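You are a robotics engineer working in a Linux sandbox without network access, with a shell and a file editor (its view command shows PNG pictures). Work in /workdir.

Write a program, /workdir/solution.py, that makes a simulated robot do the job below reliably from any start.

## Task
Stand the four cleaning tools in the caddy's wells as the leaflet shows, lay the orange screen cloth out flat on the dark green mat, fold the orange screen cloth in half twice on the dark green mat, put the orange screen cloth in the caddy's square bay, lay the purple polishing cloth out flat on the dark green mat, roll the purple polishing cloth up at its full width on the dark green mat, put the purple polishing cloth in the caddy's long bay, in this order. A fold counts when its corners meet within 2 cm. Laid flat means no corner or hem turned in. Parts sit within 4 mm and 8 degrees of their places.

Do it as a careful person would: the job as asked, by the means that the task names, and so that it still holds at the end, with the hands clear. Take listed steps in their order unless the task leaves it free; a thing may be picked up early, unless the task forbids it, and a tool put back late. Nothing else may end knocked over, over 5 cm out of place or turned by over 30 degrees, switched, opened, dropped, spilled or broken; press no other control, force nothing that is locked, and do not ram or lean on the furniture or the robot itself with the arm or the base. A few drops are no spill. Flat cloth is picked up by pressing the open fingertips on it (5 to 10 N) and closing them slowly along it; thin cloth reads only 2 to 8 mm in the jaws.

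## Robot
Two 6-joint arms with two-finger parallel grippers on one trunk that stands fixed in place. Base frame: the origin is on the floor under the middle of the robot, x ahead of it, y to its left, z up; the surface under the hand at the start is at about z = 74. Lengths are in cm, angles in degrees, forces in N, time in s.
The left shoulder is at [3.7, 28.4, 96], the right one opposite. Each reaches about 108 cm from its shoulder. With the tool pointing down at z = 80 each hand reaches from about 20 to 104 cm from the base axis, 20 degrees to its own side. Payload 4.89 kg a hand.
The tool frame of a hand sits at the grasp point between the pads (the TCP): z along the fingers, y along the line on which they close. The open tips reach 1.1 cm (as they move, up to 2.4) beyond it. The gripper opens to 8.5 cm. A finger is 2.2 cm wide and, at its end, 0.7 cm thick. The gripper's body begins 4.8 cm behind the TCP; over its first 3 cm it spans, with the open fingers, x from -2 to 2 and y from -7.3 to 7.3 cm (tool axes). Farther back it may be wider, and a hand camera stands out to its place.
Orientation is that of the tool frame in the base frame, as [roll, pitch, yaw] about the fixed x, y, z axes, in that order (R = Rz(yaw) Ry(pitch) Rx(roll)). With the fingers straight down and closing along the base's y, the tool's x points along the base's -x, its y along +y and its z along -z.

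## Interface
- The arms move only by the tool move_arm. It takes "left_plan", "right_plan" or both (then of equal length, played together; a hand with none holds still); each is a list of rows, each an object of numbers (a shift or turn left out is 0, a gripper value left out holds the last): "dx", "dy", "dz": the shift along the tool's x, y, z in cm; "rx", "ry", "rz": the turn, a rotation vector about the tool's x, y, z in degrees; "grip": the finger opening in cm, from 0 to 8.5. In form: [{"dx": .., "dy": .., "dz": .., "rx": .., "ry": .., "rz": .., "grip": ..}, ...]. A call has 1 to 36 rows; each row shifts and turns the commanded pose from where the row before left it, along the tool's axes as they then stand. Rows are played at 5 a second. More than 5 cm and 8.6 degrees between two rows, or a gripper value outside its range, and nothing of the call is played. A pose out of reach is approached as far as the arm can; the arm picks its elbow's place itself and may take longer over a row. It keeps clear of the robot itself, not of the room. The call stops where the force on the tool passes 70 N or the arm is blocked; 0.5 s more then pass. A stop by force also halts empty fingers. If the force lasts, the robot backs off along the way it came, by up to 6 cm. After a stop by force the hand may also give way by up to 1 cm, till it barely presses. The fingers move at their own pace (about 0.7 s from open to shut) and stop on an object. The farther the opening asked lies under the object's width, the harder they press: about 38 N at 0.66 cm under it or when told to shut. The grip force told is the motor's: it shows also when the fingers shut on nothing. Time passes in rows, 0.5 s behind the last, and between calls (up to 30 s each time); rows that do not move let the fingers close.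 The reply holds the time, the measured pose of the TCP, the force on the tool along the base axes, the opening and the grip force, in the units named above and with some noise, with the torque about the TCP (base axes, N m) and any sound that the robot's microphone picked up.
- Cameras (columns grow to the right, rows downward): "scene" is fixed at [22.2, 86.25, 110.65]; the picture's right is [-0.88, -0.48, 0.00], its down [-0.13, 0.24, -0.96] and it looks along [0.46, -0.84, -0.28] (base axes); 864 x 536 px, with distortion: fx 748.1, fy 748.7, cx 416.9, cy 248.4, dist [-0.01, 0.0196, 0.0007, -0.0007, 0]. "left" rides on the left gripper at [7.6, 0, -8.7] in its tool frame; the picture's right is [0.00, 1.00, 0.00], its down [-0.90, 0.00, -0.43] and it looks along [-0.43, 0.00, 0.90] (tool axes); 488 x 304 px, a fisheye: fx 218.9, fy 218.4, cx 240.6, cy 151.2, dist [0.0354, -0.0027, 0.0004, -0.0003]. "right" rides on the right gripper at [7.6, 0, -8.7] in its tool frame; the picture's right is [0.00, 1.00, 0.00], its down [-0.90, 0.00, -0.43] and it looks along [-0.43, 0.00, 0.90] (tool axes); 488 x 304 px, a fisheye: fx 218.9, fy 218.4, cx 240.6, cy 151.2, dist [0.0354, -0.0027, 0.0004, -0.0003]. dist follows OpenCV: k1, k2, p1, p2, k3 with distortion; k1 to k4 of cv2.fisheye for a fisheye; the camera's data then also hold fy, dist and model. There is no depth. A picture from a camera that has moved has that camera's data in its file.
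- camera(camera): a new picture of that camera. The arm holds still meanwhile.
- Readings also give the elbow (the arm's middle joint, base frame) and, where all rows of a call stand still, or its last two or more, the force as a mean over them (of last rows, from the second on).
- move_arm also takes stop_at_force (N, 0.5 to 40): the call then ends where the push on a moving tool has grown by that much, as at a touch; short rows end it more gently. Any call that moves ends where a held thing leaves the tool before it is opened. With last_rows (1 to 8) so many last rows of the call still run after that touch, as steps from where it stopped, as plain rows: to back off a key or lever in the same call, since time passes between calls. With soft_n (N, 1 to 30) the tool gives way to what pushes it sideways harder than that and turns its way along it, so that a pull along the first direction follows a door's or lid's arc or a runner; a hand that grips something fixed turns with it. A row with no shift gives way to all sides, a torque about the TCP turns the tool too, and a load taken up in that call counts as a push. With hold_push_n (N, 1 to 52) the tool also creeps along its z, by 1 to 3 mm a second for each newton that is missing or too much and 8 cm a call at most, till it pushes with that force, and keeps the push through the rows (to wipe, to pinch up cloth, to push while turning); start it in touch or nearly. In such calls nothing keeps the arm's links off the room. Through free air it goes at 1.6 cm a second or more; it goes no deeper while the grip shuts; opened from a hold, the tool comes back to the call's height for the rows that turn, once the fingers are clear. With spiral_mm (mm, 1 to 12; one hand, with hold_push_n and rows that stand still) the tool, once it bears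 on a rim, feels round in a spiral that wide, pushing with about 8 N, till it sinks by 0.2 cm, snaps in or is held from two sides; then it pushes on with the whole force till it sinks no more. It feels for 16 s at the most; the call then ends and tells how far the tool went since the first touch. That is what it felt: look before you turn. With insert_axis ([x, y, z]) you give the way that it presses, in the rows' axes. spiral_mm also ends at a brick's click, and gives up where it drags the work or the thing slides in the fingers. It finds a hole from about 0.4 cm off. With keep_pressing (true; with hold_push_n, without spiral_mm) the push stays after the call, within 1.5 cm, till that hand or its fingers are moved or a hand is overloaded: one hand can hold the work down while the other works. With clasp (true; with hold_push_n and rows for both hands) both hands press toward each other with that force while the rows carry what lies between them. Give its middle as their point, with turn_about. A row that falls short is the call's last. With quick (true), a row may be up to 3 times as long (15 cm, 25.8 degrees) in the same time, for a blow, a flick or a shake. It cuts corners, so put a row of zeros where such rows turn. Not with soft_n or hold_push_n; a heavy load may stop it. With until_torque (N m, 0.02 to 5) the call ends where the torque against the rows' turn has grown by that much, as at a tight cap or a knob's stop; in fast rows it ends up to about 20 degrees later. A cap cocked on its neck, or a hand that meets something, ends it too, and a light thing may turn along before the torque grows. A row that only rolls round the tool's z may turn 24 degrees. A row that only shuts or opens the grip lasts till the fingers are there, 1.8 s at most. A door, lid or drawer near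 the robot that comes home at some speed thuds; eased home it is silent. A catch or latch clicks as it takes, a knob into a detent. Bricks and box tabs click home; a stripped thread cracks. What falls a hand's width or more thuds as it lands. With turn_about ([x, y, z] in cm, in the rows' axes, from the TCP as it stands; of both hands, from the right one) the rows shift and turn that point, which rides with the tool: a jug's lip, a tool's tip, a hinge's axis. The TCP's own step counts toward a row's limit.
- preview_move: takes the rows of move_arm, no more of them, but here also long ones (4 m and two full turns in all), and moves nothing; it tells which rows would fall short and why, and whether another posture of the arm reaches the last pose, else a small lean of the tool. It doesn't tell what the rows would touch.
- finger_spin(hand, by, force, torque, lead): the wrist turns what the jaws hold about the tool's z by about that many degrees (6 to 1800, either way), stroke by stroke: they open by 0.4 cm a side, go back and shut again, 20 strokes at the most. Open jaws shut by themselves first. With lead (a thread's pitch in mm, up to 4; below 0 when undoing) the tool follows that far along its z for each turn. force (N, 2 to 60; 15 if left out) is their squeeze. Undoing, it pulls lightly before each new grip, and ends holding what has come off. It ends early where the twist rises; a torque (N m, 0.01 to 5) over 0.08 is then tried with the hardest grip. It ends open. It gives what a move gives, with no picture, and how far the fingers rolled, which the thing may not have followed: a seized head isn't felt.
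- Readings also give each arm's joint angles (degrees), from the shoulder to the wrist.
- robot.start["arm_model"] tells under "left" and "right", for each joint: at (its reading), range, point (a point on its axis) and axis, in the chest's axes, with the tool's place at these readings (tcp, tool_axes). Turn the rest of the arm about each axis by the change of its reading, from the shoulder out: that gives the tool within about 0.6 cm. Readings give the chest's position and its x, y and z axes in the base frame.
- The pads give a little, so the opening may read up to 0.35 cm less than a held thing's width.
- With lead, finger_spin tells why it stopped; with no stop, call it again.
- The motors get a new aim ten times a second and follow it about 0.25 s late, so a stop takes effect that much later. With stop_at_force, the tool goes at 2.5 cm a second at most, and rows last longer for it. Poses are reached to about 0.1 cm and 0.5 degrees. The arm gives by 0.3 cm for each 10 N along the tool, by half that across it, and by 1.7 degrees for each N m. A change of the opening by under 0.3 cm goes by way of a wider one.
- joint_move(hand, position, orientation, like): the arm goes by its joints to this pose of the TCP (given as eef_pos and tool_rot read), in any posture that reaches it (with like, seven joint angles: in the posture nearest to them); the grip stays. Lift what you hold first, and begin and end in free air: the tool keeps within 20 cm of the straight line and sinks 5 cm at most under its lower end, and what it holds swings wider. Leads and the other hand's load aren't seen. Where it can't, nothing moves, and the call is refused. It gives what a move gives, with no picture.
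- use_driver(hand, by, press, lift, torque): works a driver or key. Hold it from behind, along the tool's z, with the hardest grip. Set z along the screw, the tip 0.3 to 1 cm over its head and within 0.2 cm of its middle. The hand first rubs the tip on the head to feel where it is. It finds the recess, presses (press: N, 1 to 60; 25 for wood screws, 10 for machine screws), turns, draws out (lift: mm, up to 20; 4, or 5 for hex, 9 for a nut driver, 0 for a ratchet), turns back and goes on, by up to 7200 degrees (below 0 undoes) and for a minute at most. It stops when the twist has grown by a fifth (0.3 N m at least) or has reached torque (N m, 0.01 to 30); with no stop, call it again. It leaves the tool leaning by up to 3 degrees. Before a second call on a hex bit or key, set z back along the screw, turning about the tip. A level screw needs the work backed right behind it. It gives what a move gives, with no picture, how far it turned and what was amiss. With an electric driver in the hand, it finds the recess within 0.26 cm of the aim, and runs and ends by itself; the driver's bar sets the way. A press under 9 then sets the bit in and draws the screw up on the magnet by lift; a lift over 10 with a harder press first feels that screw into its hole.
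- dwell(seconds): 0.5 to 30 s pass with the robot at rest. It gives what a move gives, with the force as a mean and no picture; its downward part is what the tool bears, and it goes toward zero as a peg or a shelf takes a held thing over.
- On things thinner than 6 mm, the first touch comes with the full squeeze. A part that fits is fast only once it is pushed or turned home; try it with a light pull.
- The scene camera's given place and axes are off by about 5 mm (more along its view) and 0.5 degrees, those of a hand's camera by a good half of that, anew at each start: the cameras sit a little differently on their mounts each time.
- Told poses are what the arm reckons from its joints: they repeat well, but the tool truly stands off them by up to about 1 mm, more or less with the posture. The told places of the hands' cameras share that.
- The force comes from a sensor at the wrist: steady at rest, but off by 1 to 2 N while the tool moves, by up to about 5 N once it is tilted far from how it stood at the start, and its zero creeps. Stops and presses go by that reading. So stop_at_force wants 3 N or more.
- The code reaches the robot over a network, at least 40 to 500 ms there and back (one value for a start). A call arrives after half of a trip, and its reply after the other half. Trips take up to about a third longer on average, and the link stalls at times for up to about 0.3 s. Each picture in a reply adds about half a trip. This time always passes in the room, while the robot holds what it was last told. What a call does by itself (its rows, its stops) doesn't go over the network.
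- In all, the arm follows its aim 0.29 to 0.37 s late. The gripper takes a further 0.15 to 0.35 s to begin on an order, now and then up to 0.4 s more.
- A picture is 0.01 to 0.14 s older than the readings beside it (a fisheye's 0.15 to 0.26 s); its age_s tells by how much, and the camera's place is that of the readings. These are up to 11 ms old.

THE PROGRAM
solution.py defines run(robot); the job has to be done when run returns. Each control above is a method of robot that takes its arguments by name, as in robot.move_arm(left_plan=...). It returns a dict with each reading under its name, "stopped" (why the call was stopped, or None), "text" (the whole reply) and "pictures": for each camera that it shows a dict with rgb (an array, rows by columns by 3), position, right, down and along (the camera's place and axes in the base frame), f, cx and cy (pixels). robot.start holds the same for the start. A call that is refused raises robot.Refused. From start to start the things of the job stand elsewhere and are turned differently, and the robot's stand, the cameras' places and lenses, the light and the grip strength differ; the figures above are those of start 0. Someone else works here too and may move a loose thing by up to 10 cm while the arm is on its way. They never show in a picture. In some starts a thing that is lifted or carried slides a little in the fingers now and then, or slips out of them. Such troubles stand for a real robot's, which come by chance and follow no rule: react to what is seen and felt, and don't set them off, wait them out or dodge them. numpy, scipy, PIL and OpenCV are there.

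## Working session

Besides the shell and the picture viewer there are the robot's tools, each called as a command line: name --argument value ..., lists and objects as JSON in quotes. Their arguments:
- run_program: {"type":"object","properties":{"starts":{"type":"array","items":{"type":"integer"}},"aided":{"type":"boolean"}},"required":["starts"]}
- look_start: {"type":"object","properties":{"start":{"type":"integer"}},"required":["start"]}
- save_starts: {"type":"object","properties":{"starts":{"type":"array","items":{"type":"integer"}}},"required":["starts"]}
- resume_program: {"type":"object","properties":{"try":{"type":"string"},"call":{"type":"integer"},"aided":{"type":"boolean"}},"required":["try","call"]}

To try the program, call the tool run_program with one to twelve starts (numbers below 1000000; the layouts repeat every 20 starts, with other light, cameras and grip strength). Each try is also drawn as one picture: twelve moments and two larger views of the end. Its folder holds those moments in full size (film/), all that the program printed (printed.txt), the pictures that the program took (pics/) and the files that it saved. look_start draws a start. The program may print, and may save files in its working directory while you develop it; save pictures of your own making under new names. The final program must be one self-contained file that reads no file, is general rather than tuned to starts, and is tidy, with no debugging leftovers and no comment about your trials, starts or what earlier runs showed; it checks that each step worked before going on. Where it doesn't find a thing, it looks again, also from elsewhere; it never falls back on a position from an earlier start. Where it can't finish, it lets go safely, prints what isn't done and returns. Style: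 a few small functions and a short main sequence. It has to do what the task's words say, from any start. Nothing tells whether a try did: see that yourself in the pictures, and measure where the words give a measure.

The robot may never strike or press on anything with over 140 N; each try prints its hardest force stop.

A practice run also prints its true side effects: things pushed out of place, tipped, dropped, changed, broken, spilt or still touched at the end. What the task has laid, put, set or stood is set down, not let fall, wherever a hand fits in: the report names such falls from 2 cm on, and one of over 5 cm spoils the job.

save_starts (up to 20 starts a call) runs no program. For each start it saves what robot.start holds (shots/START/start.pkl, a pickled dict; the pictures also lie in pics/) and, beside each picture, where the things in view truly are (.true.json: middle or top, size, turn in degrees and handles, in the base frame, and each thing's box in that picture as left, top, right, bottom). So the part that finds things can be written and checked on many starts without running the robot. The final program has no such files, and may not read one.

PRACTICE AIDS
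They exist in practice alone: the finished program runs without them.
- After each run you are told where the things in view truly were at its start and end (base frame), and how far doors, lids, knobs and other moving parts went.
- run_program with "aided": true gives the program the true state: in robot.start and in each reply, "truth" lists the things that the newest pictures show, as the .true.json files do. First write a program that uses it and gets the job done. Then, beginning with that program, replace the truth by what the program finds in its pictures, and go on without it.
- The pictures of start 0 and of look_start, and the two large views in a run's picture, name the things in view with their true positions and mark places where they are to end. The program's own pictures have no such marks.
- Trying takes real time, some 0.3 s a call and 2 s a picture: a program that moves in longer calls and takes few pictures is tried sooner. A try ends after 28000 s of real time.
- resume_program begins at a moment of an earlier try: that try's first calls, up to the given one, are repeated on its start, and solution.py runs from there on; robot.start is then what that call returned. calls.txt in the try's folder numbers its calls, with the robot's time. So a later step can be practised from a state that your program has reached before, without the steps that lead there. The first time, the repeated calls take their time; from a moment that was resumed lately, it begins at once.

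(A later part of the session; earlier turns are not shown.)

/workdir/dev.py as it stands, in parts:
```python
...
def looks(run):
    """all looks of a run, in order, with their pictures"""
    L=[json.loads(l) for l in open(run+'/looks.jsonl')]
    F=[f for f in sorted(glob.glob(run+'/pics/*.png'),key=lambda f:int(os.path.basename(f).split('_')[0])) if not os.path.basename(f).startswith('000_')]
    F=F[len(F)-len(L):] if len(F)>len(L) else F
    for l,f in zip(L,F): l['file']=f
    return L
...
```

```bash
cd /workdir && cat src/70_fold.py && cat src/80_main.py
```

```text
# ---------------------------------------------------------------- folding and rolling

HALF = ORANGE.size[0] / 2
MEET = 2.0                   # how near a fold's corners must lie
FOUR_LAYERS = (0.4, 0.48)    # how thick the twice-folded cloth feels


def box_of(points):
    """The corners, anticlockwise from the far right one, of the rectangle that an outline follows."""
    yaw = wrap(cv2.minAreaRect(points.astype(np.float32))[2], 90)
    low, high = np.percentile(turned(points, -yaw), [4, 96], axis=0)
    return turned((low + high) / 2 + ROUND * (high - low) / 2, yaw)


def extent(box):
    """How far a box reaches away from the robot, and across."""
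    return np.array([dist(box[1], box[2]), dist(box[0], box[1])])


def corners_of(points):
    return np.array([sharp_corner(points, corner) for corner in box_of(points)])


def folded_to(points, size, slack, notch):
    """Whether the outline is a rectangle of that size: nothing sticks out by over slack, no corner lacks more than notch."""
    box = box_of(points)
    excess = extent(box) - size
    return excess.min() > -1.2 and excess.max() < slack and gaps(points, box).max() < notch


def is_packet(points, leeway):
    return folded_to(points, (HALF, HALF), 1.5 + leeway, 2.7 + leeway)


def is_roll(points, leeway):
    thickness, width = extent(box_of(points))
    return thickness < 8.2 + leeway and abs(width - PURPLE.size[1] - 1) < 3.2 + leeway


def withdraw(rig, hands, opening, mat, way=(0, 0)):
    """Opens the fingers as they rise, only the one on the side of way if that is given, and draws them out of the cloth."""
    if max(fingertip(rig, h)[2] for h in hands) > TABLE + 5:
        return put_down(rig, hands, mat)
    rig.move({h: [Pose(rig.pos(h) + at(way, 0.7) * opening / 2, grip=opening), Pose(), Pose(),
                  Pose(rig.pos(h) + at(way, 1) * opening / 2 + rig.rot(h).apply([0, 0, -3.5]))] for h in hands}, speed=6)
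    lift_off(rig, hands, 8)


def feel_height(rig, hand, grip):
    """The height at which the shut fingertips press lightly on the cloth."""
    def pose(height):
        return tips_at(hand, at(grip.place, height), grip.yaw)._replace(grip=0)

    height = max(fingertip(rig, hand)[2], FLOOR + 2.2)
    rig.move({hand: [Pose(rig.pos(hand) + UP * (height - fingertip(rig, hand)[2])), pose(min(height, FLOOR + 15)), pose(FLOOR + 2.2)]})
    rig.move({hand: pose(TABLE - 0.5)}, speed=1.5, stop_at_force=3)
    rig.feel = [round(float(fingertip(rig, hand)[2] - TABLE), 2), round(float(rig.force(hand)[2]), 1)]  #DEV
    rig.still(hand, 5, hold_push_n=4)
    rig.feel += [round(float(fingertip(rig, hand)[2] - TABLE), 2), round(float(rig.force(hand)[2]), 1), np.round(fingertip(rig, hand)[:2], 2).tolist()]  #DEV
    return fingertip(rig, hand)[2]


def corner_gap(rig, hand, box, loose, ground):
    """Pats the packet's loose corner down. The more it thins out towards its tip, the farther the cloth's corners lie apart."""
    corner = box[np.argmax(box @ loose)]
    inward = unit(box.mean(0) - corner)
    yaw = wrap(bearing(inward) + 90, 180)
    if hand == "right":
        yaw = max(wrap(yaw + np.arange(0, 360, 90)),
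                  key=lambda y: ease([Grip(at(corner + inward, FLOOR), y)], rig.caddy) - abs(wrap(y - yaw, 180)) / 200)
    heights = []
    for depth in (4.5, 2.4, 1.5, 0.9):
        heights.append(feel_height(rig, hand, Grip(corner + inward * depth, yaw)) - ground)
        say(rig, 'FEEL', depth, float(yaw), rig.feel)  #DEV
    lift_off(rig, [hand])
    gap = 1.25 + 9 * (np.clip(heights[0], *FOUR_LAYERS) - np.minimum.accumulate(heights[1:])[1:].mean())
    peek(rig, ORANGE, 'felt', [hand])  #DEV
    say(rig, 'FELT', np.array([0, gap]), tfold(rig))  #DEV
    return gap


def first_fold(rig, points, mat):
    """Lifts the cloth by its middle, so that its halves hang against each other, and trails it down again."""
    corners = corners_of(points)
    sides = sides_of(corners)
    # Of a skewed cloth, the half that leans left goes on top: the second fold then evens the skew out.
    out = outward(sides[0 if dist(corners[0], corners[2]) > dist(corners[1], corners[3]) else 2])
    crease, rig.loose = (sides[0][::-1] + sides[2]) / 2 - out * 0.25, -out
    line = unit(crease[1] - crease[0])
    grips = pair_of_grips(*crease + np.outer((nearest(points, crease) - crease) @ line + [VAR['inset'], -VAR['inset']], line))
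    if pinch(rig, grips, 3.4):
        way = ((0, 14), (-16, 13), (-6, 9.5), (0.5, 5.5), (4, 2.5), (5.5, 1))
        carry(rig, [raised(shifted(grips, out * ahead), height) for ahead, height in way], speed=10)
    withdraw(rig, HANDS, 3, mat)


def second_fold(rig, points, mat):
    """Sweeps both layers of the halved cloth's right end into the left hand and lays them on its left end."""
    _, left, _, right = sides_of(corners_of(points) - rig.loose * 0.6)
    out, depth = outward(right), 4.6
    grip = across(right.mean(0) + out * (0.8 - depth) / 2, out, 2.4)
    if pinch(rig, {"left": grip}, depth + 0.8, out) and holds(rig, ["left"], 0.26):
        start, goal = fingertip(rig, "left")[:2], left.mean(0) - outward(left) * (depth + 0.3) + rig.loose * 0.1
        carry(rig, [{"left": Grip(at(start + (goal - start) * s, TABLE + height), grip.yaw, -out * 60 * s)}
                    for s, height in ((0, 1.5), (0.15, 5.4), (0.4, 9), (0.65, 9), (0.95, 4.3), (1, 1.2))], speed=8)
    withdraw(rig, ["left"], 3, mat)


def draw_up(rig, points, mat):
    """Stands one finger at the packet's left edge, by the loose corner; the other one slides up the layers that fall short."""
    box = box_of(points)
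    corner, left = box[np.argmax(box @ rig.loose)], sides_of(box)[1]
    edge, out = nearest(points, corner + unit(left.mean(0) - corner) * 3.2), outward(left)
    if touch(rig, {"left": across(edge - out * 3.25, out, 3.5)}, 5.5):
        slide_fingers(rig, ["left"], -out, 2.5, 7)
    withdraw(rig, ["left"], 3.5, mat)


def halve(rig, points, fold, size, mat):
    """Makes a fold, and tries it again if the cloth has kept its size. Gives the new outline."""
    for _ in range(3):
        fold(rig, points, mat)
        points = find_cloth(rig, ORANGE, mat, middle_of(points))
        say(rig, 'ACT', 'folded', extent(box_of(points)), gaps(points, box_of(points)), tfold(rig))  #DEV
        if not folded_to(points, size, 2.5, 3):
            break
    return points


def fold_twice(rig, points, leeway, mat):
    """Folds the flat cloth in half and in half again. Gives the packet's outline, or None if its corners don't meet."""
    points = halve(rig, points, first_fold, ORANGE.size, mat)
    if not folded_to(points, (HALF, 2 * HALF), 1.6 + leeway, 1.25 + leeway):
        return None
    points = halve(rig, points, second_fold, (HALF, 2 * HALF), mat)
    rig.loose = unit(rig.loose + [0, 1])
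    for drawn in (False, True):
        if is_packet(points, leeway) and corner_gap(rig, "left", box_of(points), rig.loose, TABLE) < MEET + leeway / 2:
            return points
        if drawn or not is_packet(points, 2):
            return None
        draw_up(rig, points, mat)
        points = find_cloth(rig, ORANGE, mat, middle_of(points))
        say(rig, 'ACT', 'drawn', extent(box_of(points)), gaps(points, box_of(points)), tfold(rig))  #DEV


def swing(rig, grips, shift, tilt, rest, peak=0.35):
    """Carries what the hands have pinched over the cloth, tipping the wrists that way. Tells whether it is still held."""
    starts, length = {h: fingertip(rig, h)[:2] for h in grips}, np.linalg.norm(shift)
    return carry(rig, [{h: Grip(at(starts[h] + shift * s, TABLE + rest + peak * length * max(np.sin(np.pi * s), 0) ** 0.7), g.yaw,
                                np.multiply(g.lean, 1 - s) + unit(shift) * tilt * s) for h, g in grips.items()}
                       for s in (0.05, 0.15, 0.3, 0.5, 0.7, 0.85, 0.95, 1)], speed=10)


def roll_ends(rig, rear, out):
    """Looks down with both hands. Gives their grips on the roll's far side, and the cloth's length from there."""
    rig.move({h: tips_at(h, at(g.place - out * 5, TABLE + 13), g.yaw)._replace(grip=8) for h, g in rear.items()})
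    grips, lengths = dict(rear), []
    for hand, grip in rear.items():
        view = rig.look(hand)
        seen = within(Frame(grip.place, bearing(out)), view.patch(largest(view.colour(*PURPLE.colour))))
        along = seen[abs(seen[:, 1]) < 2.5, 0]
        near, far = np.percentile(along, [0.5, 99.5]) if len(along) else (0, 0)
        grips[hand] = grip._replace(place=grip.place + out * far)
        lengths.append(far - near)
    say(rig, 'ends', np.array(lengths), np.array([g.place[0] for g in grips.values()]))  #DEV
    return grips, max(lengths)


def roll_up(rig, points, leeway, mat):
    """Turns the far hem in, then turns the roll over and over towards the robot. Gives its outline, or None."""
    box = box_of(points)
    out, rolled = outward(box[:2]), 0.0
    rear = pair_of_grips(*box[:2].mean(0) + np.outer([7.1, -7.1], turned(out, 90)))
    for _ in range(11):
        inset, opening = (1.6, 4.4) if rolled > 2 else (2.1, 3.8)
        grips = {h: Grip(g.place - out * inset, g.yaw, out * min(rolled / 14, 1) * 8) for h, g in rear.items()}
        if pinch(rig, grips, opening):
            if rolled > 15:
                rig.move({h: Pose(rig.pos(h) + at(out * 2, 0.4)) for h in HANDS}, speed=6)
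            shift = np.interp(np.mean([rig.width(h) for h in HANDS]), [0.3, 0.6], [7.5, 5]) if rolled > 2 else 4.2
            swing(rig, grips, -out * min(shift, 5.5 + rolled / 8), 56, 1.5 + rolled / 25)
        withdraw(rig, HANDS, 2.5 + rolled / 25, mat)
        snap(rig, PURPLE, 'flip')  #DEV
        rear, length = roll_ends(rig, rear, out)
        rolled = PURPLE.size[0] - length
        if length < 8 or rear["left"].place[0] < mat.centre[0] - 9:
            break
    if length < 8:
        pinch(rig, pair_of_grips(*(g.place - out * length / 2 + turned(out, 90) * SIDE[h] * 2 for h, g in rear.items())), OPEN)
        withdraw(rig, HANDS, 5, mat)        # squeezed at its ends, the roll stays shut
    points = find_cloth(rig, PURPLE, mat, mat.centre)
    say(rig, 'ACT', 'rolled', extent(box_of(points)))  #DEV
    return points if is_roll(points, leeway) else None


# ---------------------------------------------------------------- putting the cloths in the caddy

def standing_tools(caddy):
    return np.vstack([tool_balls(tool, standing(placed(caddy, tool.well), FLOOR)) for tool in TOOLS])


def ease(path, caddy):
    """How well the right hand gets through some stations over the caddy."""
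    poses = [tips_at("right", *grip)._replace(grip=4.0) for grip in path]
    forced = max(dist(lean_and_yaw(pose.rot)[:2], turned(grip.lean, 90)) for pose, grip in zip(poses, path))
    room = min(min(clearance(pose, standing_tools(caddy)), spare_reach("right", *pose[:2]) + 1.5) for pose in poses)
    return min(room, 1.5) - forced / 10 - abs(path[0].yaw) / 200 - 9 * (abs(path[0].yaw) > 145)


def in_bay(rig, cloth, bay, mat):
    """The cloth's outline in the bay's own frame, if all of it lies in the bay."""
    frame = Frame(placed(rig.caddy, bay.middle), rig.caddy.yaw)
    points, _ = spot_cloth(look_down(rig, "right", frame.centre, 40), cloth, mat, FLOOR + 1.5)
    say(rig, 'ACT', 'bay', *(() if points is None else (abs(within(frame, points)).max(0), extent(box_of(within(frame, points))), gaps(points, box_of(points)))), tfold(rig))  #DEV
    if points is not None and (abs(within(frame, points)) < np.divide(bay.size, 2) + 0.6).all():
        return within(frame, points)


def trail_in(rig, grip, opening, way, out, path, bay, turns):
    """Takes the cloth near one end and lays it in a bay, loose end first. Gives the way it was drawn, or zero if it got away."""
    def stations(yaw, turn):
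        ahead = heading(rig.caddy.yaw + turn)
        return [Grip(at(placed(rig.caddy, bay.middle) + ahead * along, FLOOR + height), wrap(yaw + bearing(ahead) - bearing(out)),
                     ahead * tilt) for along, height, tilt in path]

    yaw, turn = max(((wrap(grip.yaw + flip), turn) for flip in (0, 180) for turn in turns),
                    key=lambda option: ease(stations(*option), rig.caddy) - max(abs(option[0] - 25) - 135, 0) / 20)
    if pinch(rig, {"right": grip._replace(yaw=yaw)}, opening, way):
        start, height, down = fingertip(rig, "right")[:2], path[0][1], stations(yaw, turn)
        up = [Grip(at(start, FLOOR + 2), yaw), Grip(at(start - out * height / 5, FLOOR + height), yaw)]
        if carry(rig, [{"right": g} for g in up + down[:1]], speed=12):
            snap(rig, ORANGE if bay is SQUARE_BAY else PURPLE, 'over')  #DEV
            carry(rig, [{"right": g} for g in down], speed=7)
            if fingertip(rig, "right")[2] < FLOOR + 3:
                return heading(rig.caddy.yaw + turn)
    return np.zeros(2)


def stow_packet(rig, points, leeway, mat):
    """Takes the folded cloth by its four corners and draws it over the rim into the square bay. Tells whether it lies there."""
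    box, depth = box_of(points), VAR['inner']
    out = unit(box[np.argmax(box @ rig.loose)] - box.mean(0))
    corner = box.mean(0) + out * ((points - box.mean(0)) @ out).max()
    grip = across(corner + out * (0.8 - depth) / 2, out, VAR['lean'])      # so leaning, the outer finger reaches the lowest layer
    path = [(along, height, 0) for along, height in
            ((-17, 29), (-17, 15.5), (-10, 13.5), (-4, 11), (1, 7), (4.7, 3.5), (11.5 - depth, 1.5), (11.1 - depth, 0.8), (8.8 - depth, 0.7))]
    ahead = trail_in(rig, grip, depth + 0.8, out, out, path, SQUARE_BAY, (45, 135))
    say(rig, 'AHEAD', float(bearing(ahead))); snap(rig, ORANGE, 'landed')  #DEV
    withdraw(rig, ["right"], 3.5, mat, ahead)
    points = in_bay(rig, ORANGE, SQUARE_BAY, mat)
    if points is None or not ahead.any() or not is_packet(points, leeway):
        return False
    return corner_gap(rig, "right", placed(rig.caddy, box_of(points) + SQUARE_BAY.middle), ahead, FLOOR) < MEET + leeway


def stow_roll(rig, points, leeway, mat):
    """Takes the roll near one end and lays it along the long bay. Tells whether it lies there."""
    box = box_of(points)
    out, path = unit(box[0] - box[1]), ((-9, 37, -20), (-9, 23, -20), (-4, 17.5, -20), (6.5, 7.7, -15), (10, 0.8, 0))
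    ahead = trail_in(rig, Grip(box.mean(0) + out * 9.5, bearing(out)), OPEN, (0, 0), out, path, LONG_BAY, (90, -90))
    withdraw(rig, ["right"], 5, mat)
    snap(rig, PURPLE, 'set')  #DEV
    points = in_bay(rig, PURPLE, LONG_BAY, mat)
    return points is not None and ahead.any() and is_roll(points, leeway)




# ---------------------------------------------------------------- the job

def pack_cloth(rig, cloth, near, shape, in_shape, stow, mat):
    """Lays a cloth flat, gives it its shape and stows it. Starts afresh if it comes out untidy, in the end with some leeway."""
    rig.loose, begun = np.zeros(2), rig.state["clock"]
    while True:
        points = lay_flat(rig, cloth, mat, near)
        leeway = np.interp(rig.state["clock"] - begun, [1400, 2400, 3400], [0, 0.3, 1.5])
        leeway = VAR.get('leeway', leeway)  #DEV
        points, near = shape(rig, points, leeway, mat), mat.centre
        for _ in range(3):
            if points is None or not in_shape(points, leeway) or abs(within(mat, points.mean(0))).max() > MAT_HALF:
                break
            park(rig, "left", mat)
            rig.caddy = find_caddy(rig, rig.caddy.centre)
            if stow(rig, points, leeway, mat):
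                say(rig, 'STOWED')  #DEV
                print(f"The {cloth.name} is in its bay" + (f", though perhaps out of true by {leeway:.1f} cm." if leeway > 0.05 else "."))
                return
            points = find_cloth(rig, cloth, mat, rig.caddy.centre)
            near = middle_of(points)


def clear_hands(rig, mat):
    if mat:
        put_down(rig, HANDS, mat)
    travel(rig, {h: reachable(h, at(rig.pos(h), max(rig.pos(h)[2], TRAVEL)), rig.rot(h)) for h in HANDS})


def run(robot):
    rig, mat = Rig(robot), None
    to_do = ["standing the tools in their wells", "folding and stowing the orange cloth", "rolling and stowing the purple cloth"]
    try:
        mat, views = survey(rig)
        park(rig, "left", mat)
        rig.caddy = stand_tools(rig, mat, find_caddy(rig, mat.centre + [3, -47]), views)
        after_tools(rig, mat)  #DEV
        to_do.pop(0)
        pack_cloth(rig, ORANGE, mat.centre + [-7, 33], fold_twice, is_packet, stow_packet, mat)
        to_do.pop(0)
        pack_cloth(rig, PURPLE, mat.centre + [16, 32], roll_up, is_roll, stow_roll, mat)
        say(rig, 'DONE')  #DEV
        print("The caddy is packed.")
    except (Failed, robot.Refused) as trouble:
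        say(rig, 'Failed:', trouble)  #DEV
        print(f"Stopped, because {trouble}. Not done: {'; '.join(to_do)}.")
    clear_hands(rig, mat)
```

```bash
cd /workdir && cat src/10_core.py && cat b.sh && cat pf.py && python3 pf.py 060
```

```text
"""Packs the cleaning caddy: four tools in their wells, one cloth folded, one rolled.

Lengths are in cm and angles in degrees, in the robot's base frame unless said otherwise.
"""
from collections import namedtuple
from itertools import permutations

import cv2
import numpy as np
from scipy import ndimage
from scipy.optimize import least_squares
from scipy.spatial.transform import Rotation

HANDS = ("left", "right")
SIDE = {"left": 1, "right": -1}
BASE = {"left": (6.0, 42.0), "right": (6.0, -42.0)}      # where each arm's first axis stands
TABLE = 74.0
TRAVEL = TABLE + 22          # a height of the TCP that clears all that stands on the table
TO_WALL = 76.0               # from the mat's middle to the wall on the right
ROOM = {"wall": -np.inf}     # that wall's y, once the mat is found
OPEN = 8.5
UP = np.array([0.0, 0.0, 1.0])
PATIENCE = 4000              # seconds after which a cloth that will not lie flat is given up
CHANCE = np.random.default_rng(0)           # varies repeated tries


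class Failed(Exception):
    """A step could not be done."""


# ---------------------------------------------------------------- geometry

def unit(v):
    return np.asarray(v, float) / (np.linalg.norm(v) + 1e-9)


def dist(a, b):
    return np.linalg.norm(np.subtract(a, b), axis=-1)


def heading(angle):
    return np.array([np.cos(np.radians(angle)), np.sin(np.radians(angle))])


def bearing(v):
    return np.degrees(np.arctan2(v[1], v[0]))


def wrap(angle, period=360):
    return (angle + period / 2) % period - period / 2


def turned(xy, angle):
    c, s = heading(angle)
    return np.asarray(xy, float) @ np.array([[c, s], [-s, c]])


def at(xy, z):
    """Points of the plane, lifted to the height z."""
    xy = np.asarray(xy, float)[..., :2]
    return np.concatenate([xy, np.broadcast_to(z, xy.shape[:-1])[..., None]], -1)


# ---------------------------------------------------------------- arms

DOWN = Rotation.from_euler("y", 180, degrees=True)
Pose = namedtuple("Pose", "pos rot grip", defaults=(None, None, None))


def leaning(towards, angle):
    """The turn that tips what is upright towards a level direction."""
    return Rotation.from_rotvec(np.cross(UP, at(unit(towards), 0)) * angle, degrees=True)


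def facing(yaw=0.0, lean=0.0):
    """Fingers down and camera looking along yaw, the wrist leaning that way by lean."""
    return leaning(heading(yaw), lean) * Rotation.from_euler("z", yaw, degrees=True) * DOWN


def lean_and_yaw(rot):
    q = (rot * DOWN.inv()).as_quat()
    yaw = wrap(2 * np.degrees(np.arctan2(q[2], q[3])))
    return np.append((rot * facing(yaw).inv()).as_rotvec(degrees=True), yaw)


class Rig:
    """The robot, moved by poses in the base frame."""

    def __init__(self, robot):
        self.robot, self.state, self.settled, self.caddy = robot, robot.start, False, None
        self.loose = np.zeros(2)            # the way in which the loose end of the cloth at hand lies
        self.mount = {hand: np.zeros(6) for hand in HANDS}
        self.asked = {hand: self.width(hand) if self.state[hand + "_grip_force"] < 5 else 0.0 for hand in HANDS}

    def pos(self, hand):
        return np.array(self.state[hand + "_eef_pos"], float)

    def rot(self, hand):
        return Rotation.from_euler("xyz", self.state[hand + "_tool_rot"], degrees=True)

    def width(self, hand):
        return self.state[hand + "_grip_width"]

    def force(self, hand):
        return np.array(self.state.get(hand + "_mean force", self.state[hand + "_contact_force"]), float)

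    def settle(self):
        if not self.settled:
            self.state, self.settled = self.robot.dwell(seconds=0.5), True

    def look(self, hand):
        self.settle()
        picture = self.robot.camera(camera=hand)["pictures"][hand]
        return View(picture, self.mount[hand], Pose(self.pos(hand), self.rot(hand), self.width(hand)))

    def rows(self, paths, speed):
        """Rows that take the hands through their poses in step; a wrist never turns round the back."""
        now = {h: (self.pos(h), lean_and_yaw(self.rot(h)), self.asked[h]) for h in paths}
        rows = {h: [] for h in paths}
        for poses in zip(*paths.values()):
            goal = {h: (now[h][0] if p.pos is None else np.asarray(p.pos, float),
                        now[h][1] if p.rot is None else lean_and_yaw(p.rot),
                        now[h][2] if p.grip is None else p.grip) for h, p in zip(paths, poses)}
            count = int(max(max(dist(now[h][0], goal[h][0]) * 5 / speed,
                                (dist(now[h][1][:3], goal[h][1][:3]) + abs(now[h][1][3] - goal[h][1][3])) / 8.5)
                            for h in paths)) + 1
            for h in paths:
                places, angles, grips = (np.linspace(a, b, count + 1) for a, b in zip(now[h], goal[h]))
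                rots = [Rotation.from_rotvec(a[:3], degrees=True) * facing(a[3]) for a in angles]
                for i in range(count):
                    back = rots[i].inv()
                    step = [*back.apply(places[i + 1] - places[i]), *(back * rots[i + 1]).as_rotvec(degrees=True),
                            np.clip(grips[i + 1], 0, OPEN)]
                    rows[h].append(dict(zip(("dx", "dy", "dz", "rx", "ry", "rz", "grip"), map(float, step))))
            now = goal
        return rows

    def play(self, rows, **options):
        """Plays rows for the named hands. Tells why it stopped, if it did."""
        for first in range(0, len(next(iter(rows.values()))), 36):
            part = {h: r[first:first + 36] for h, r in rows.items()}
            self.state = self.robot.move_arm(**{h + "_plan": r for h, r in part.items()}, **options)
            self.settled = False
            self.asked.update({h: row["grip"] for h in part for row in part[h] if "grip" in row})
            if self.state["stopped"]:
                break
        return self.state["stopped"]

    def move(self, paths, speed=24.0, **options):
        """Takes each named hand through its pose or list of poses. Tells why it didn't get there, if it didn't."""
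        paths = {h: [p] if isinstance(p, Pose) else p for h, p in paths.items()}
        stopped = self.play(self.rows(paths, speed), **options)
        short = not options and any(p[-1].pos is not None and dist(p[-1].pos, self.pos(h)) > 2 for h, p in paths.items())
        if short: log('   SHORT', self.state['clock'], [(p[-1].pos, self.pos(h)) for h, p in paths.items()])  #DEV
        return stopped or ("fell short" if short else None)

    def grip(self, hands, opening, rows, **options):
        """Brings the fingers of one hand, or of several, to an opening over so many rows."""
        hands = [hands] if hands in HANDS else hands
        return self.play({h: [{"grip": float(g)} for g in np.linspace(min(self.width(h), OPEN), opening, rows + 1)[1:]]
                          for h in hands}, **options)

    def still(self, hand, rows, **options):
        return self.play({hand: [{}] * rows}, **options)


cd /workdir; cat src/[0-9]*.py src/dbg.py src/${1:-main_t}.py src/state.py > solution.py; python3 -c "import ast;ast.parse(open('/workdir/solution.py').read())"
import sys,re
from dev import *
S=lib(); rows=[]
for run in sorted(sum((glob.glob(f'runs/{r}_*') for r in sys.argv[1:]),[])):
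  L={l['n']:l for l in looks(run)}; h={}
  for line in open(run+'/log.txt'):
    m=re.match(r'\[(\d+)s/\d+ p(\d+)\] (.*)',line)
    if not m: continue
    n=int(m[2])-1; r=m[3]
    if r.startswith(('ACT drawn','ACT folded','ACT bay')):
        v=[eval(x) for x in re.findall(r'\[[^\]]*,[^\]]*\]',r)]; h={}
        if len(v)>=2: ext,g=v[-2:]
    if r.startswith('FEEL'): h[float(r.split()[1])]=eval(r[r.index('['):])[2]
    if r.startswith('FELT'):
        K=np.array(tru(L[n])[S.ORANGE.name]['own_corners']); bay=L[n]['hand']=='right'
        rows.append([int(run.split('start')[1]),n,bay,S.dist(K[:,None,:2],K[:,:2]).max(),S.dist(K[:,None],K).max(),*ext,max(g),*[h.get(d,np.nan)-.4*bay for d in (4.5,2.4,1.5,.9,-2)]])
R=np.array(sorted(rows,key=lambda r:r[3])); np.save('pf.npy',R)
for r in R:
    if r[3]<3.05: print(f'{r[0]:.0f}:{r[1]:.0f}','bay' if r[2] else 'mat',*[f'{x:.1f}' for x in r[3:8]],'|',*[f'{x:.2f}' for x in r[8:]],'| bare',f'{(r[10]+r[11])/2-r[12]:.3f}','clip',f'{(r[10]+r[11])/2-np.clip(r[8],.4,.48):.3f}')
70:47 mat 0.9 1.2 13.9 13.7 0.4 | 0.49 0.52 0.48 0.36 nan | bare nan clip -0.060
67:48 mat 0.9 1.4 13.8 14.1 0.5 | 0.44 0.46 0.42 0.32 nan | bare nan clip -0.070
77:52 bay 1.1 1.2 13.5 13.8 2.2 | 0.55 0.50 0.33 0.22 nan | bare nan clip -0.205
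63:47 mat 1.2 1.6 13.9 13.7 0.5 | 0.40 0.43 0.39 0.27 nan | bare nan clip -0.070
77:46 mat 1.3 1.3 13.8 13.7 0.6 | 0.45 0.48 0.40 0.31 nan | bare nan clip -0.095
67:93 bay 1.3 1.3 13.8 13.5 1.9 | 0.50 0.48 0.32 0.17 nan | bare nan clip -0.235
65:65 mat 1.4 1.5 14.3 13.9 1.0 | 0.41 0.42 0.39 0.31 nan | bare nan clip -0.060
64:81 bay 1.4 1.4 13.0 14.1 2.9 | 0.59 0.51 0.26 0.01 nan | bare nan clip -0.345
68:56 mat 1.6 1.6 14.1 13.6 0.8 | 0.46 0.38 0.33 0.21 nan | bare nan clip -0.190
79:57 bay 1.6 2.3 14.5 13.4 2.4 | 0.45 0.42 0.29 1.99 nan | bare nan clip 0.690
63:53 bay 1.6 1.7 13.6 13.8 1.8 | 0.50 0.44 0.23 0.10 nan | bare nan clip -0.315
61:74 mat 1.6 1.7 13.9 13.8 0.5 | 0.41 0.48 0.39 0.32 nan | bare nan clip -0.055
79:51 mat 1.7 2.2 13.7 13.7 0.5 | 0.46 0.44 0.40 0.32 nan | bare nan clip -0.100
68:53 mat 1.8 1.8 14.0 14.3 0.9 | 0.48 0.42 0.27 0.11 nan | bare nan clip -0.290
66:63 mat 1.8 1.8 14.0 13.4 1.3 | 0.50 0.45 0.32 -0.03 nan | bare nan clip -0.335
64:75 mat 1.8 2.0 13.8 13.2 0.5 | 0.37 0.42 0.35 0.22 nan | bare nan clip -0.115
68:69 mat 1.9 1.9 14.2 13.9 1.2 | 0.41 0.36 0.32 0.26 nan | bare nan clip -0.120
64:55 bay 2.1 2.7 14.1 14.3 2.0 | 0.46 0.38 0.21 0.00 nan | bare nan clip -0.355
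67:87 mat 2.3 2.3 13.8 13.8 0.5 | 0.41 0.48 0.40 0.33 nan | bare nan clip -0.045
62:62 mat 2.3 2.6 13.7 13.8 0.7 | 0.44 0.48 0.43 0.34 nan | bare nan clip -0.055
67:54 bay 2.4 2.6 14.5 13.4 2.0 | 0.49 0.50 0.39 0.15 nan | bare nan clip -0.210
64:49 mat 2.5 2.6 13.8 13.9 0.7 | 0.36 0.39 0.33 0.22 nan | bare nan clip -0.125
62:68 bay 2.5 3.1 14.0 13.5 2.2 | 0.50 0.42 0.20 0.10 nan | bare nan clip -0.330
68:75 bay 2.5 2.5 14.2 14.7 2.3 | 0.53 0.34 0.12 0.00 nan | bare nan clip -0.420
60:56 mat 2.7 2.7 13.7 14.3 1.3 | 0.49 0.35 0.21 0.16 nan | bare nan clip -0.295
70:80 mat 2.8 3.1 14.0 14.3 1.5 | 0.51 0.55 0.24 0.18 nan | bare nan clip -0.270
63:96 mat 3.0 3.0 14.2 13.9 0.9 | 0.44 0.39 0.28 0.09 nan | bare nan clip -0.255
63:99 mat 3.0 3.0 14.4 13.7 1.0 | 0.44 0.39 0.27 0.12 nan | bare nan clip -0.245
```

```bash
cd /workdir && cat cy.py && python3 cy.py 060 63:52,53 77:51,52 67:92,93 64:80,81 79:56,57 67:53,54 62:67,68 68:74,75
```

```text
import sys,re
from dev import *
S=lib(); ims=[];lab=[]
# cy.py RUN start:n,n.. ...
for a in sys.argv[2:]:
    s,ns=a.split(':'); L=looks(f'runs/{sys.argv[1]}_start{s}')
    for n in ns.split(','):
        l=L[int(n)]; C=S.PURPLE if 'purple' in l['cloth'] else S.ORANGE; t=tru(l).get(C.name); h=float(os.environ.get('H',15))
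        ims.append(cloth_top(S,l,C,h,h/float(os.environ.get('W',100)),marks='M' in os.environ,centre=np.array(t['centre'][:2]) if t else None)); lab.append(s+':'+n)
sheet(ims,int(os.environ.get('N',6)),labels=lab)Traceback (most recent call last):
  File "/workdir/cy.py", line 9, in <module>
    ims.append(cloth_top(S,l,C,h,h/float(os.environ.get('W',100)),marks='M' in os.environ,centre=np.array(t['centre'][:2]) if t else None)); lab.append(s+':'+n)
               ~~~~~~~~~^^^^^^^^^^^^^^^^^^^^^^^^^^^^^^^^^^^^^^^^^^^^^^^^^^^^^^^^^^^^^^^^^^^^^^^^^^^^^^^^^^^^^^^^^^^^^^^^^^^^^^^^^^^^^^^^^^
  File "/workdir/dev.py", line 48, in cloth_top
    v=view(S,l); P,whole=S.spot_cloth(v,cloth,S.Frame(np.array([55.,5]),0)); c=centre if centre is not None else (S.middle_of(P) if P is not None else v.eye[:2])
  File "/workdir/dev.py", line 43, in view
    return S.View(load(l['file']),np.array(l['mount']) if mount is None else mount,S.Pose(np.array(l['pos']),S.Rotation.from_euler('xyz',l['rot'],degrees=True),l['width']))
                                                                                                             ~~~~~~~~~~~~~~~~~~~~~^^^^^^^^^^^^^^^^^^^^^^^^^^^^^
  File "scipy/spatial/transform/_rotation.pyx", line 1428, in scipy.spatial.transform._rotation.Rotation.from_euler
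  File "scipy/spatial/transform/_rotation.pyx", line 541, in scipy.spatial.transform._rotation._format_angles
ValueError: Expected `angles` to be at most 2-dimensional with width equal to number of axes specified, got () for shape
```

View /workdir/v/a.png

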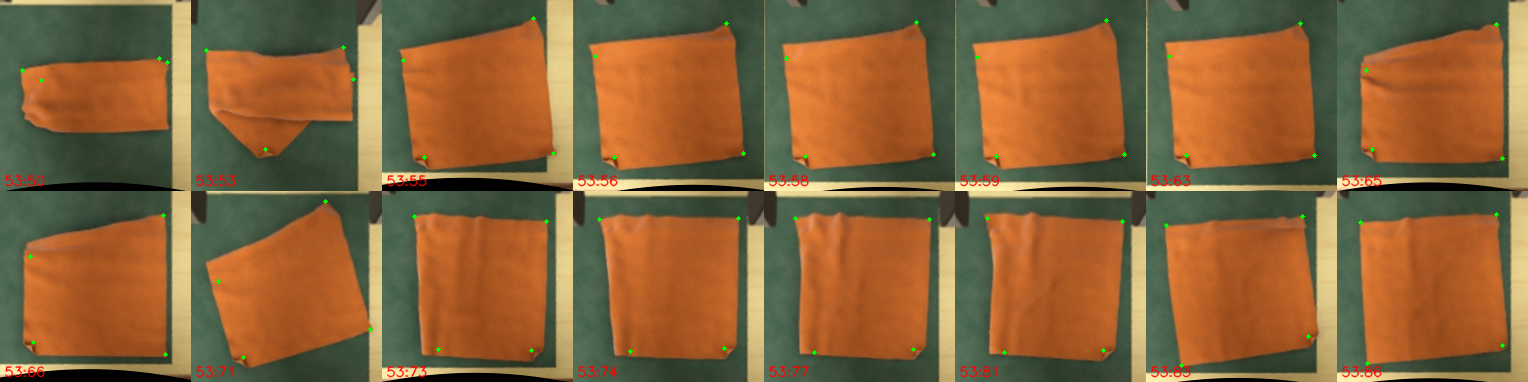

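```bash
cd /workdir && cat dev.py && cat src/dbg.py && grep -n -A12 "AHEAD" runs/060_start63/log.txt | head -40; python3 -c "
from dev import *
for l in looks('runs/060_start63')[47:56]: print(l['n'],l['hand'],l.get('tag'),l['rot'])"
```

```text
import json,cv2,numpy as np,glob,os,pickle
def load(p):
    d=json.load(open(p.replace('.png','.json')))
    for k in ('position','right','down','along','dist'): d[k]=np.array(d[k],float)
    d['rgb']=cv2.imread(p)[:,:,::-1].copy(); return d
def proj(pic,P):
    P=np.asarray(P,float); q=(P-pic['position'])@np.array([pic['right'],pic['down'],pic['along']]).T
    k=pic['dist']
    if pic['model']=='fisheye':
        r=np.hypot(q[...,0],q[...,1])+1e-9; t=np.arctan2(r,q[...,2]); t2=t*t
        s=t*(1+t2*(k[0]+t2*(k[1]+t2*(k[2]+t2*k[3]))))/r; x,y=q[...,0]*s,q[...,1]*s
    else:
        a,b=q[...,0]/q[...,2],q[...,1]/q[...,2]; r=a*a+b*b; s=1+r*(k[0]+r*(k[1]+r*k[4]))
        x=a*s+2*k[2]*a*b+k[3]*(r+2*a*a); y=b*s+k[2]*(r+2*b*b)+2*k[3]*a*b
    return np.stack([pic['cx']+pic['f']*x,pic['cy']+pic['fy']*y],-1)
def top(pic,c,half,z,res=0.05,yaw=0):
    """up = +x, left = +y"""
    g=np.arange(half,-half,-res); X,Y=np.meshgrid(g,g,indexing='ij'); a=np.radians(yaw)
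    P=np.stack([c[0]+X*np.cos(a)-Y*np.sin(a),c[1]+X*np.sin(a)+Y*np.cos(a),0*X+z],-1)
    uv=proj(pic,P).astype(np.float32)
    return cv2.remap(pic['rgb'],uv[...,0],uv[...,1],cv2.INTER_CUBIC)
def sheet(ims,cols,name='v/a.png',w=None,rgb=True,labels=None):
    if w: ims=[cv2.resize(i,(w,int(round(i.shape[0]*w/i.shape[1]))),interpolation=cv2.INTER_AREA) for i in ims]
    H=max(i.shape[0] for i in ims);W=max(i.shape[1] for i in ims)
    rows=-(-len(ims)//cols); o=np.zeros((rows*H,cols*W,3),np.uint8)
    for k,i in enumerate(ims):
        if i.ndim==2: i=np.dstack([i]*3)
        o[k//cols*H:k//cols*H+i.shape[0],k%cols*W:k%cols*W+i.shape[1]]=i
        if labels: cv2.putText(o,str(labels[k]),(k%cols*W+4,k//cols*H+H-6),0,.45,(255,0,0),1,cv2.LINE_AA)
    cv2.imwrite(name,o[:,:,::-1] if rgb else o)
def looks(run):
    """all looks of a run, in order, with their pictures"""
    L=[json.loads(l) for l in open(run+'/looks.jsonl')]
    F=[f for f in sorted(glob.glob(run+'/pics/*.png'),key=lambda f:int(os.path.basename(f).split('_')[0])) if not os.path.basename(f).startswith('000_')]
    F=F[len(F)-len(L):] if len(F)>len(L) else F
    for l,f in zip(L,F): l['file']=f
    return L
def lib(*parts):
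    import types; m=types.ModuleType('s')
    for f in (parts or sorted(glob.glob('/workdir/src/[0-9]*.py'))): exec(compile(open(f).read(),f,'exec'),m.__dict__)
    return m
def view(S,l,mount=None):
    return S.View(load(l['file']),np.array(l['mount']) if mount is None else mount,S.Pose(np.array(l['pos']),S.Rotation.from_euler('xyz',l['rot'],degrees=True),l['width']))
def u8(v): return np.clip(v.rgb,0,255).astype(np.uint8)
def tru(l): return {t['name']:t for t in l['truth'] or []}
np.set_printoptions(precision=2,suppress=True,linewidth=200)
def cloth_top(S,l,cloth,half=21,res=.14,marks=True,centre=None):
    v=view(S,l); P,whole=S.spot_cloth(v,cloth,S.Frame(np.array([55.,5]),0)); c=centre if centre is not None else (S.middle_of(P) if P is not None else v.eye[:2])
    G=S.grid(c,half,res)[::-1,::-1]; im=np.clip(S.sample(v.rgb,v.pixels(S.at(G,74.2)))*(1.1 if cloth is S.ORANGE else 1.5),0,255).astype(np.uint8)
    px=lambda p:tuple(np.round(((c+half-np.array(p)[:2])/res)[::-1]).astype(int).tolist())
    if marks and P is not None:
        for p in P[::3]: cv2.circle(im,px(p),0,(255,255,255))
        if S.area(P)>.6*np.prod(cloth.size):
            K=S.spread_corners(P,cloth.size); cv2.polylines(im,[np.array([px(k) for k in K])],True,(255,255,0))
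    t=tru(l).get(cloth.name)
    if t:
        for k in t['own_corners']: cv2.circle(im,px(k),2,(0,255,0),-1)
    return im

# ---- DEV ONLY
import time, pickle, json
_T0=time.time()
def log(*a):
    with open('log.txt','a') as o: print(*a,file=o)
_move,_look=Rig.play,Rig.look
def _m(self,rows,**o):
    r=_move(self,rows,**o)
    if r and 'as much as was asked' not in r: log('   STOP',self.state['clock'],r)
    for l in self.state['text'].split('\n'):
        if not l.startswith(('clock','left_','right_','chest','left joints','right joints','stopped','stops so far')): log('   TXT',self.state['clock'],l[:250])
    return r
Rig.play=_m
_N=[0]
def _l(self,hand):
    if hand!="scene": self.settle()
    r=self.robot.camera(camera=hand); p=r['pictures'][hand]
    if r.get('truth'):
        self.truth=getattr(self,'truth',{}); self.truth.update({t['name']:t for t in r['truth']})
    import sys
    f=sys._getframe(1); names=[]
    while f and len(names)<4:
        if not f.f_code.co_name.startswith('<'): names.append(f.f_code.co_name)
        f=f.f_back
    with open('looks.jsonl','a') as o:
        o.write(json.dumps(dict(n=_N[0],cloth=getattr(self,'cloth',''),hand=hand,clock=self.state['clock'],by=names,position=[float(x) for x in p['position']],mount=[float(x) for x in self.mount.get(hand,[])],width=self.state.get(hand+'_grip_width'),pos=self.state.get(hand+'_eef_pos'),rot=self.state.get(hand+'_tool_rot'),truth=r.get('truth')))+'\n')
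    _N[0]+=1
    return View(p,self.mount[hand],Pose(self.pos(hand),self.rot(hand),self.width(hand))) if hand!='scene' else None
Rig.look=_l
def say(rig,*a):
    log(f"[{rig.state['clock']:.0f}s/{time.time()-_T0:.0f} p{_N[0]}]",*[np.round(x,2).tolist() if isinstance(x,(np.ndarray,float)) else x for x in a])
def init_truth(rig):
    rig.truth={t['name']:t for t in rig.robot.start.get('truth',[])}
def terr(rig,name,p):
    t=getattr(rig,'truth',{}).get(name)
    return '' if not t else f"true-est {np.round(np.array(t['centre'][:2])-p[:2],2)} z {t.get('foot_top_z')} tilt {t.get('tilt')}"
def tcloth(rig,c):
    t=getattr(rig,'truth',{}).get(c.name)
    if not t: return ''
    K=np.array(t['own_corners']); return f"T {np.round(dist(K,np.roll(K,1,0)),1)} top {t['top_z']-74:.1f} open {t['lies_open']}"
job=run
def run(robot):
    try: main(robot)
    except Exception:
        import traceback; log('CRASH',traceback.format_exc())
LIMIT=[9999]
STATE={}
FOLD_SLACK=[1.5]
SNAPS=[True]
def snap(rig,c,tag=''):
    if not SNAPS[0]: return
    rig.cloth=c.name; rig.settle(); rig.look('scene'); t=getattr(rig,'truth',{}).get(c.name)
    say(rig,'SNAP',tag,*((np.array(t['own_corners']),t['top_z']) if t else ()),[rig.width(h) for h in HANDS])
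def tfold(rig):
    t=getattr(rig,'truth',{}).get(ORANGE.name)
    if not t: return ''
    K=np.array(t['own_corners']); D=np.sort(dist(K[:,None],K)[np.triu_indices(4,1)]); return f"TF {np.round(D,1)} top {t['top_z']-74:.1f}"
def resume(robot,k):
    rig=Rig(robot); m,mat,cad=STATE[k]; rig.mount={h:np.array(v) for h,v in m.items()}; mat=Frame(np.array(mat[0]),mat[1]); ROOM['wall']=mat.centre[1]-TO_WALL
    return rig,mat,Frame(np.array(cad[0]),cad[1])
VAR={'felt':0.1,'inner':5.0,'lean':4.5,'inset':1.8,'open':3.4}
def peek(rig,c,tag,hands=HANDS):
    if not SNAPS[0]: return
    snap(rig,c,tag)
    for h in hands: rig.look(h); say(rig,'PEEK',tag)
CAD=[(68.2,-45,48),(79.8,-43.9,26),(73.5,-53.9,-83),(65,-50.5,-11),(78.3,-47,3),(81.5,-47.1,-174),(56.6,-46.6,-126),(61,-35.4,-109),(62.7,-36.7,-172),(72.6,-38.5,42),(77.5,-52,75),(78.9,-41,-127),(73.7,-50.7,-88),(70.4,-39.9,13),(67,-48.9,-104),(67,-50.6,-172),(59.9,-47.3,106),(67.1,-54,70),(72.4,-34.1,-95),(57.8,-54,-96)]
def which(caddy): return int(np.argmin(dist(np.array(CAD)*[1,1,.3],[*caddy.centre,caddy.yaw*.3])))
def thang(rig,c):
    t=getattr(rig,'truth',{}).get(c.name)
    return np.sort(fingertip(rig,'left')[2]-np.array(t['own_corners'])[:,2]) if t else ''
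57:[477s/733 p50] AHEAD 34.55
58-[479s/738 p51] SNAP landed [[62.4, -54.3, 78.5], [62.8, -53.5, 74.6], [62.4, -54.1, 75.8], [62.0, -53.5, 77.8]] 78.5 [8.53, 0.43]
59-[487s/748 p52] ACT bay [7.4, 7.32] [13.62, 13.78] [0.29, 1.84, 0.71, 0.66] TF [0.8 1.1 1.3 2.4 2.9 3. ] top 3.1
60-[494s/762 p52] FEEL 4.5 -54.79 [0.91, 2.3, 0.9, 3.4, [64.35, -52.59]]
61-[500s/774 p52] FEEL 2.4 -54.79 [0.86, 2.7, 0.84, 3.0, [66.16, -51.4]]
62-[506s/785 p52] FEEL 1.5 -54.79 [0.67, 1.6, 0.63, 3.4, [66.85, -50.95]]
63-[512s/795 p52] FEEL 0.9 -54.79 [0.52, 1.5, 0.5, 3.5, [67.26, -50.57]]
64-[515s/800 p53] SNAP felt [[66.5, -51.4, 75.5], [65.5, -51.6, 74.5], [66.9, -50.8, 74.5], [66.6, -50.7, 75.4]] 76.0 [8.53, 0.0]
65-[515s/801 p54] PEEK felt
66-[515s/801 p54] FELT [0.0, 4.08] TF [0.7 1.  1.2 1.4 1.6 1.7] top 2.0
67-[522s/807 p56] orange [17.3] 0.27 0 T [0.7 1.4 1.6 1. ] top 2.0 open 0.26
68-[522s/807 p56] ACT fetch
69-[534s/840 p56] pinched [0.22] [0.7]
47 left None [179.8, 0.0, 134.7]
48 right None [-179.9, -10.0, 180.0]
49 scene None None
50 scene None None
51 right None [-179.8, -4.0, 179.4]
52 scene None None
53 right None [-180.0, 0.2, 125.2]
54 right None [179.7, -3.9, 180.0]
55 right None [180.0, -4.3, 180.0]
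```

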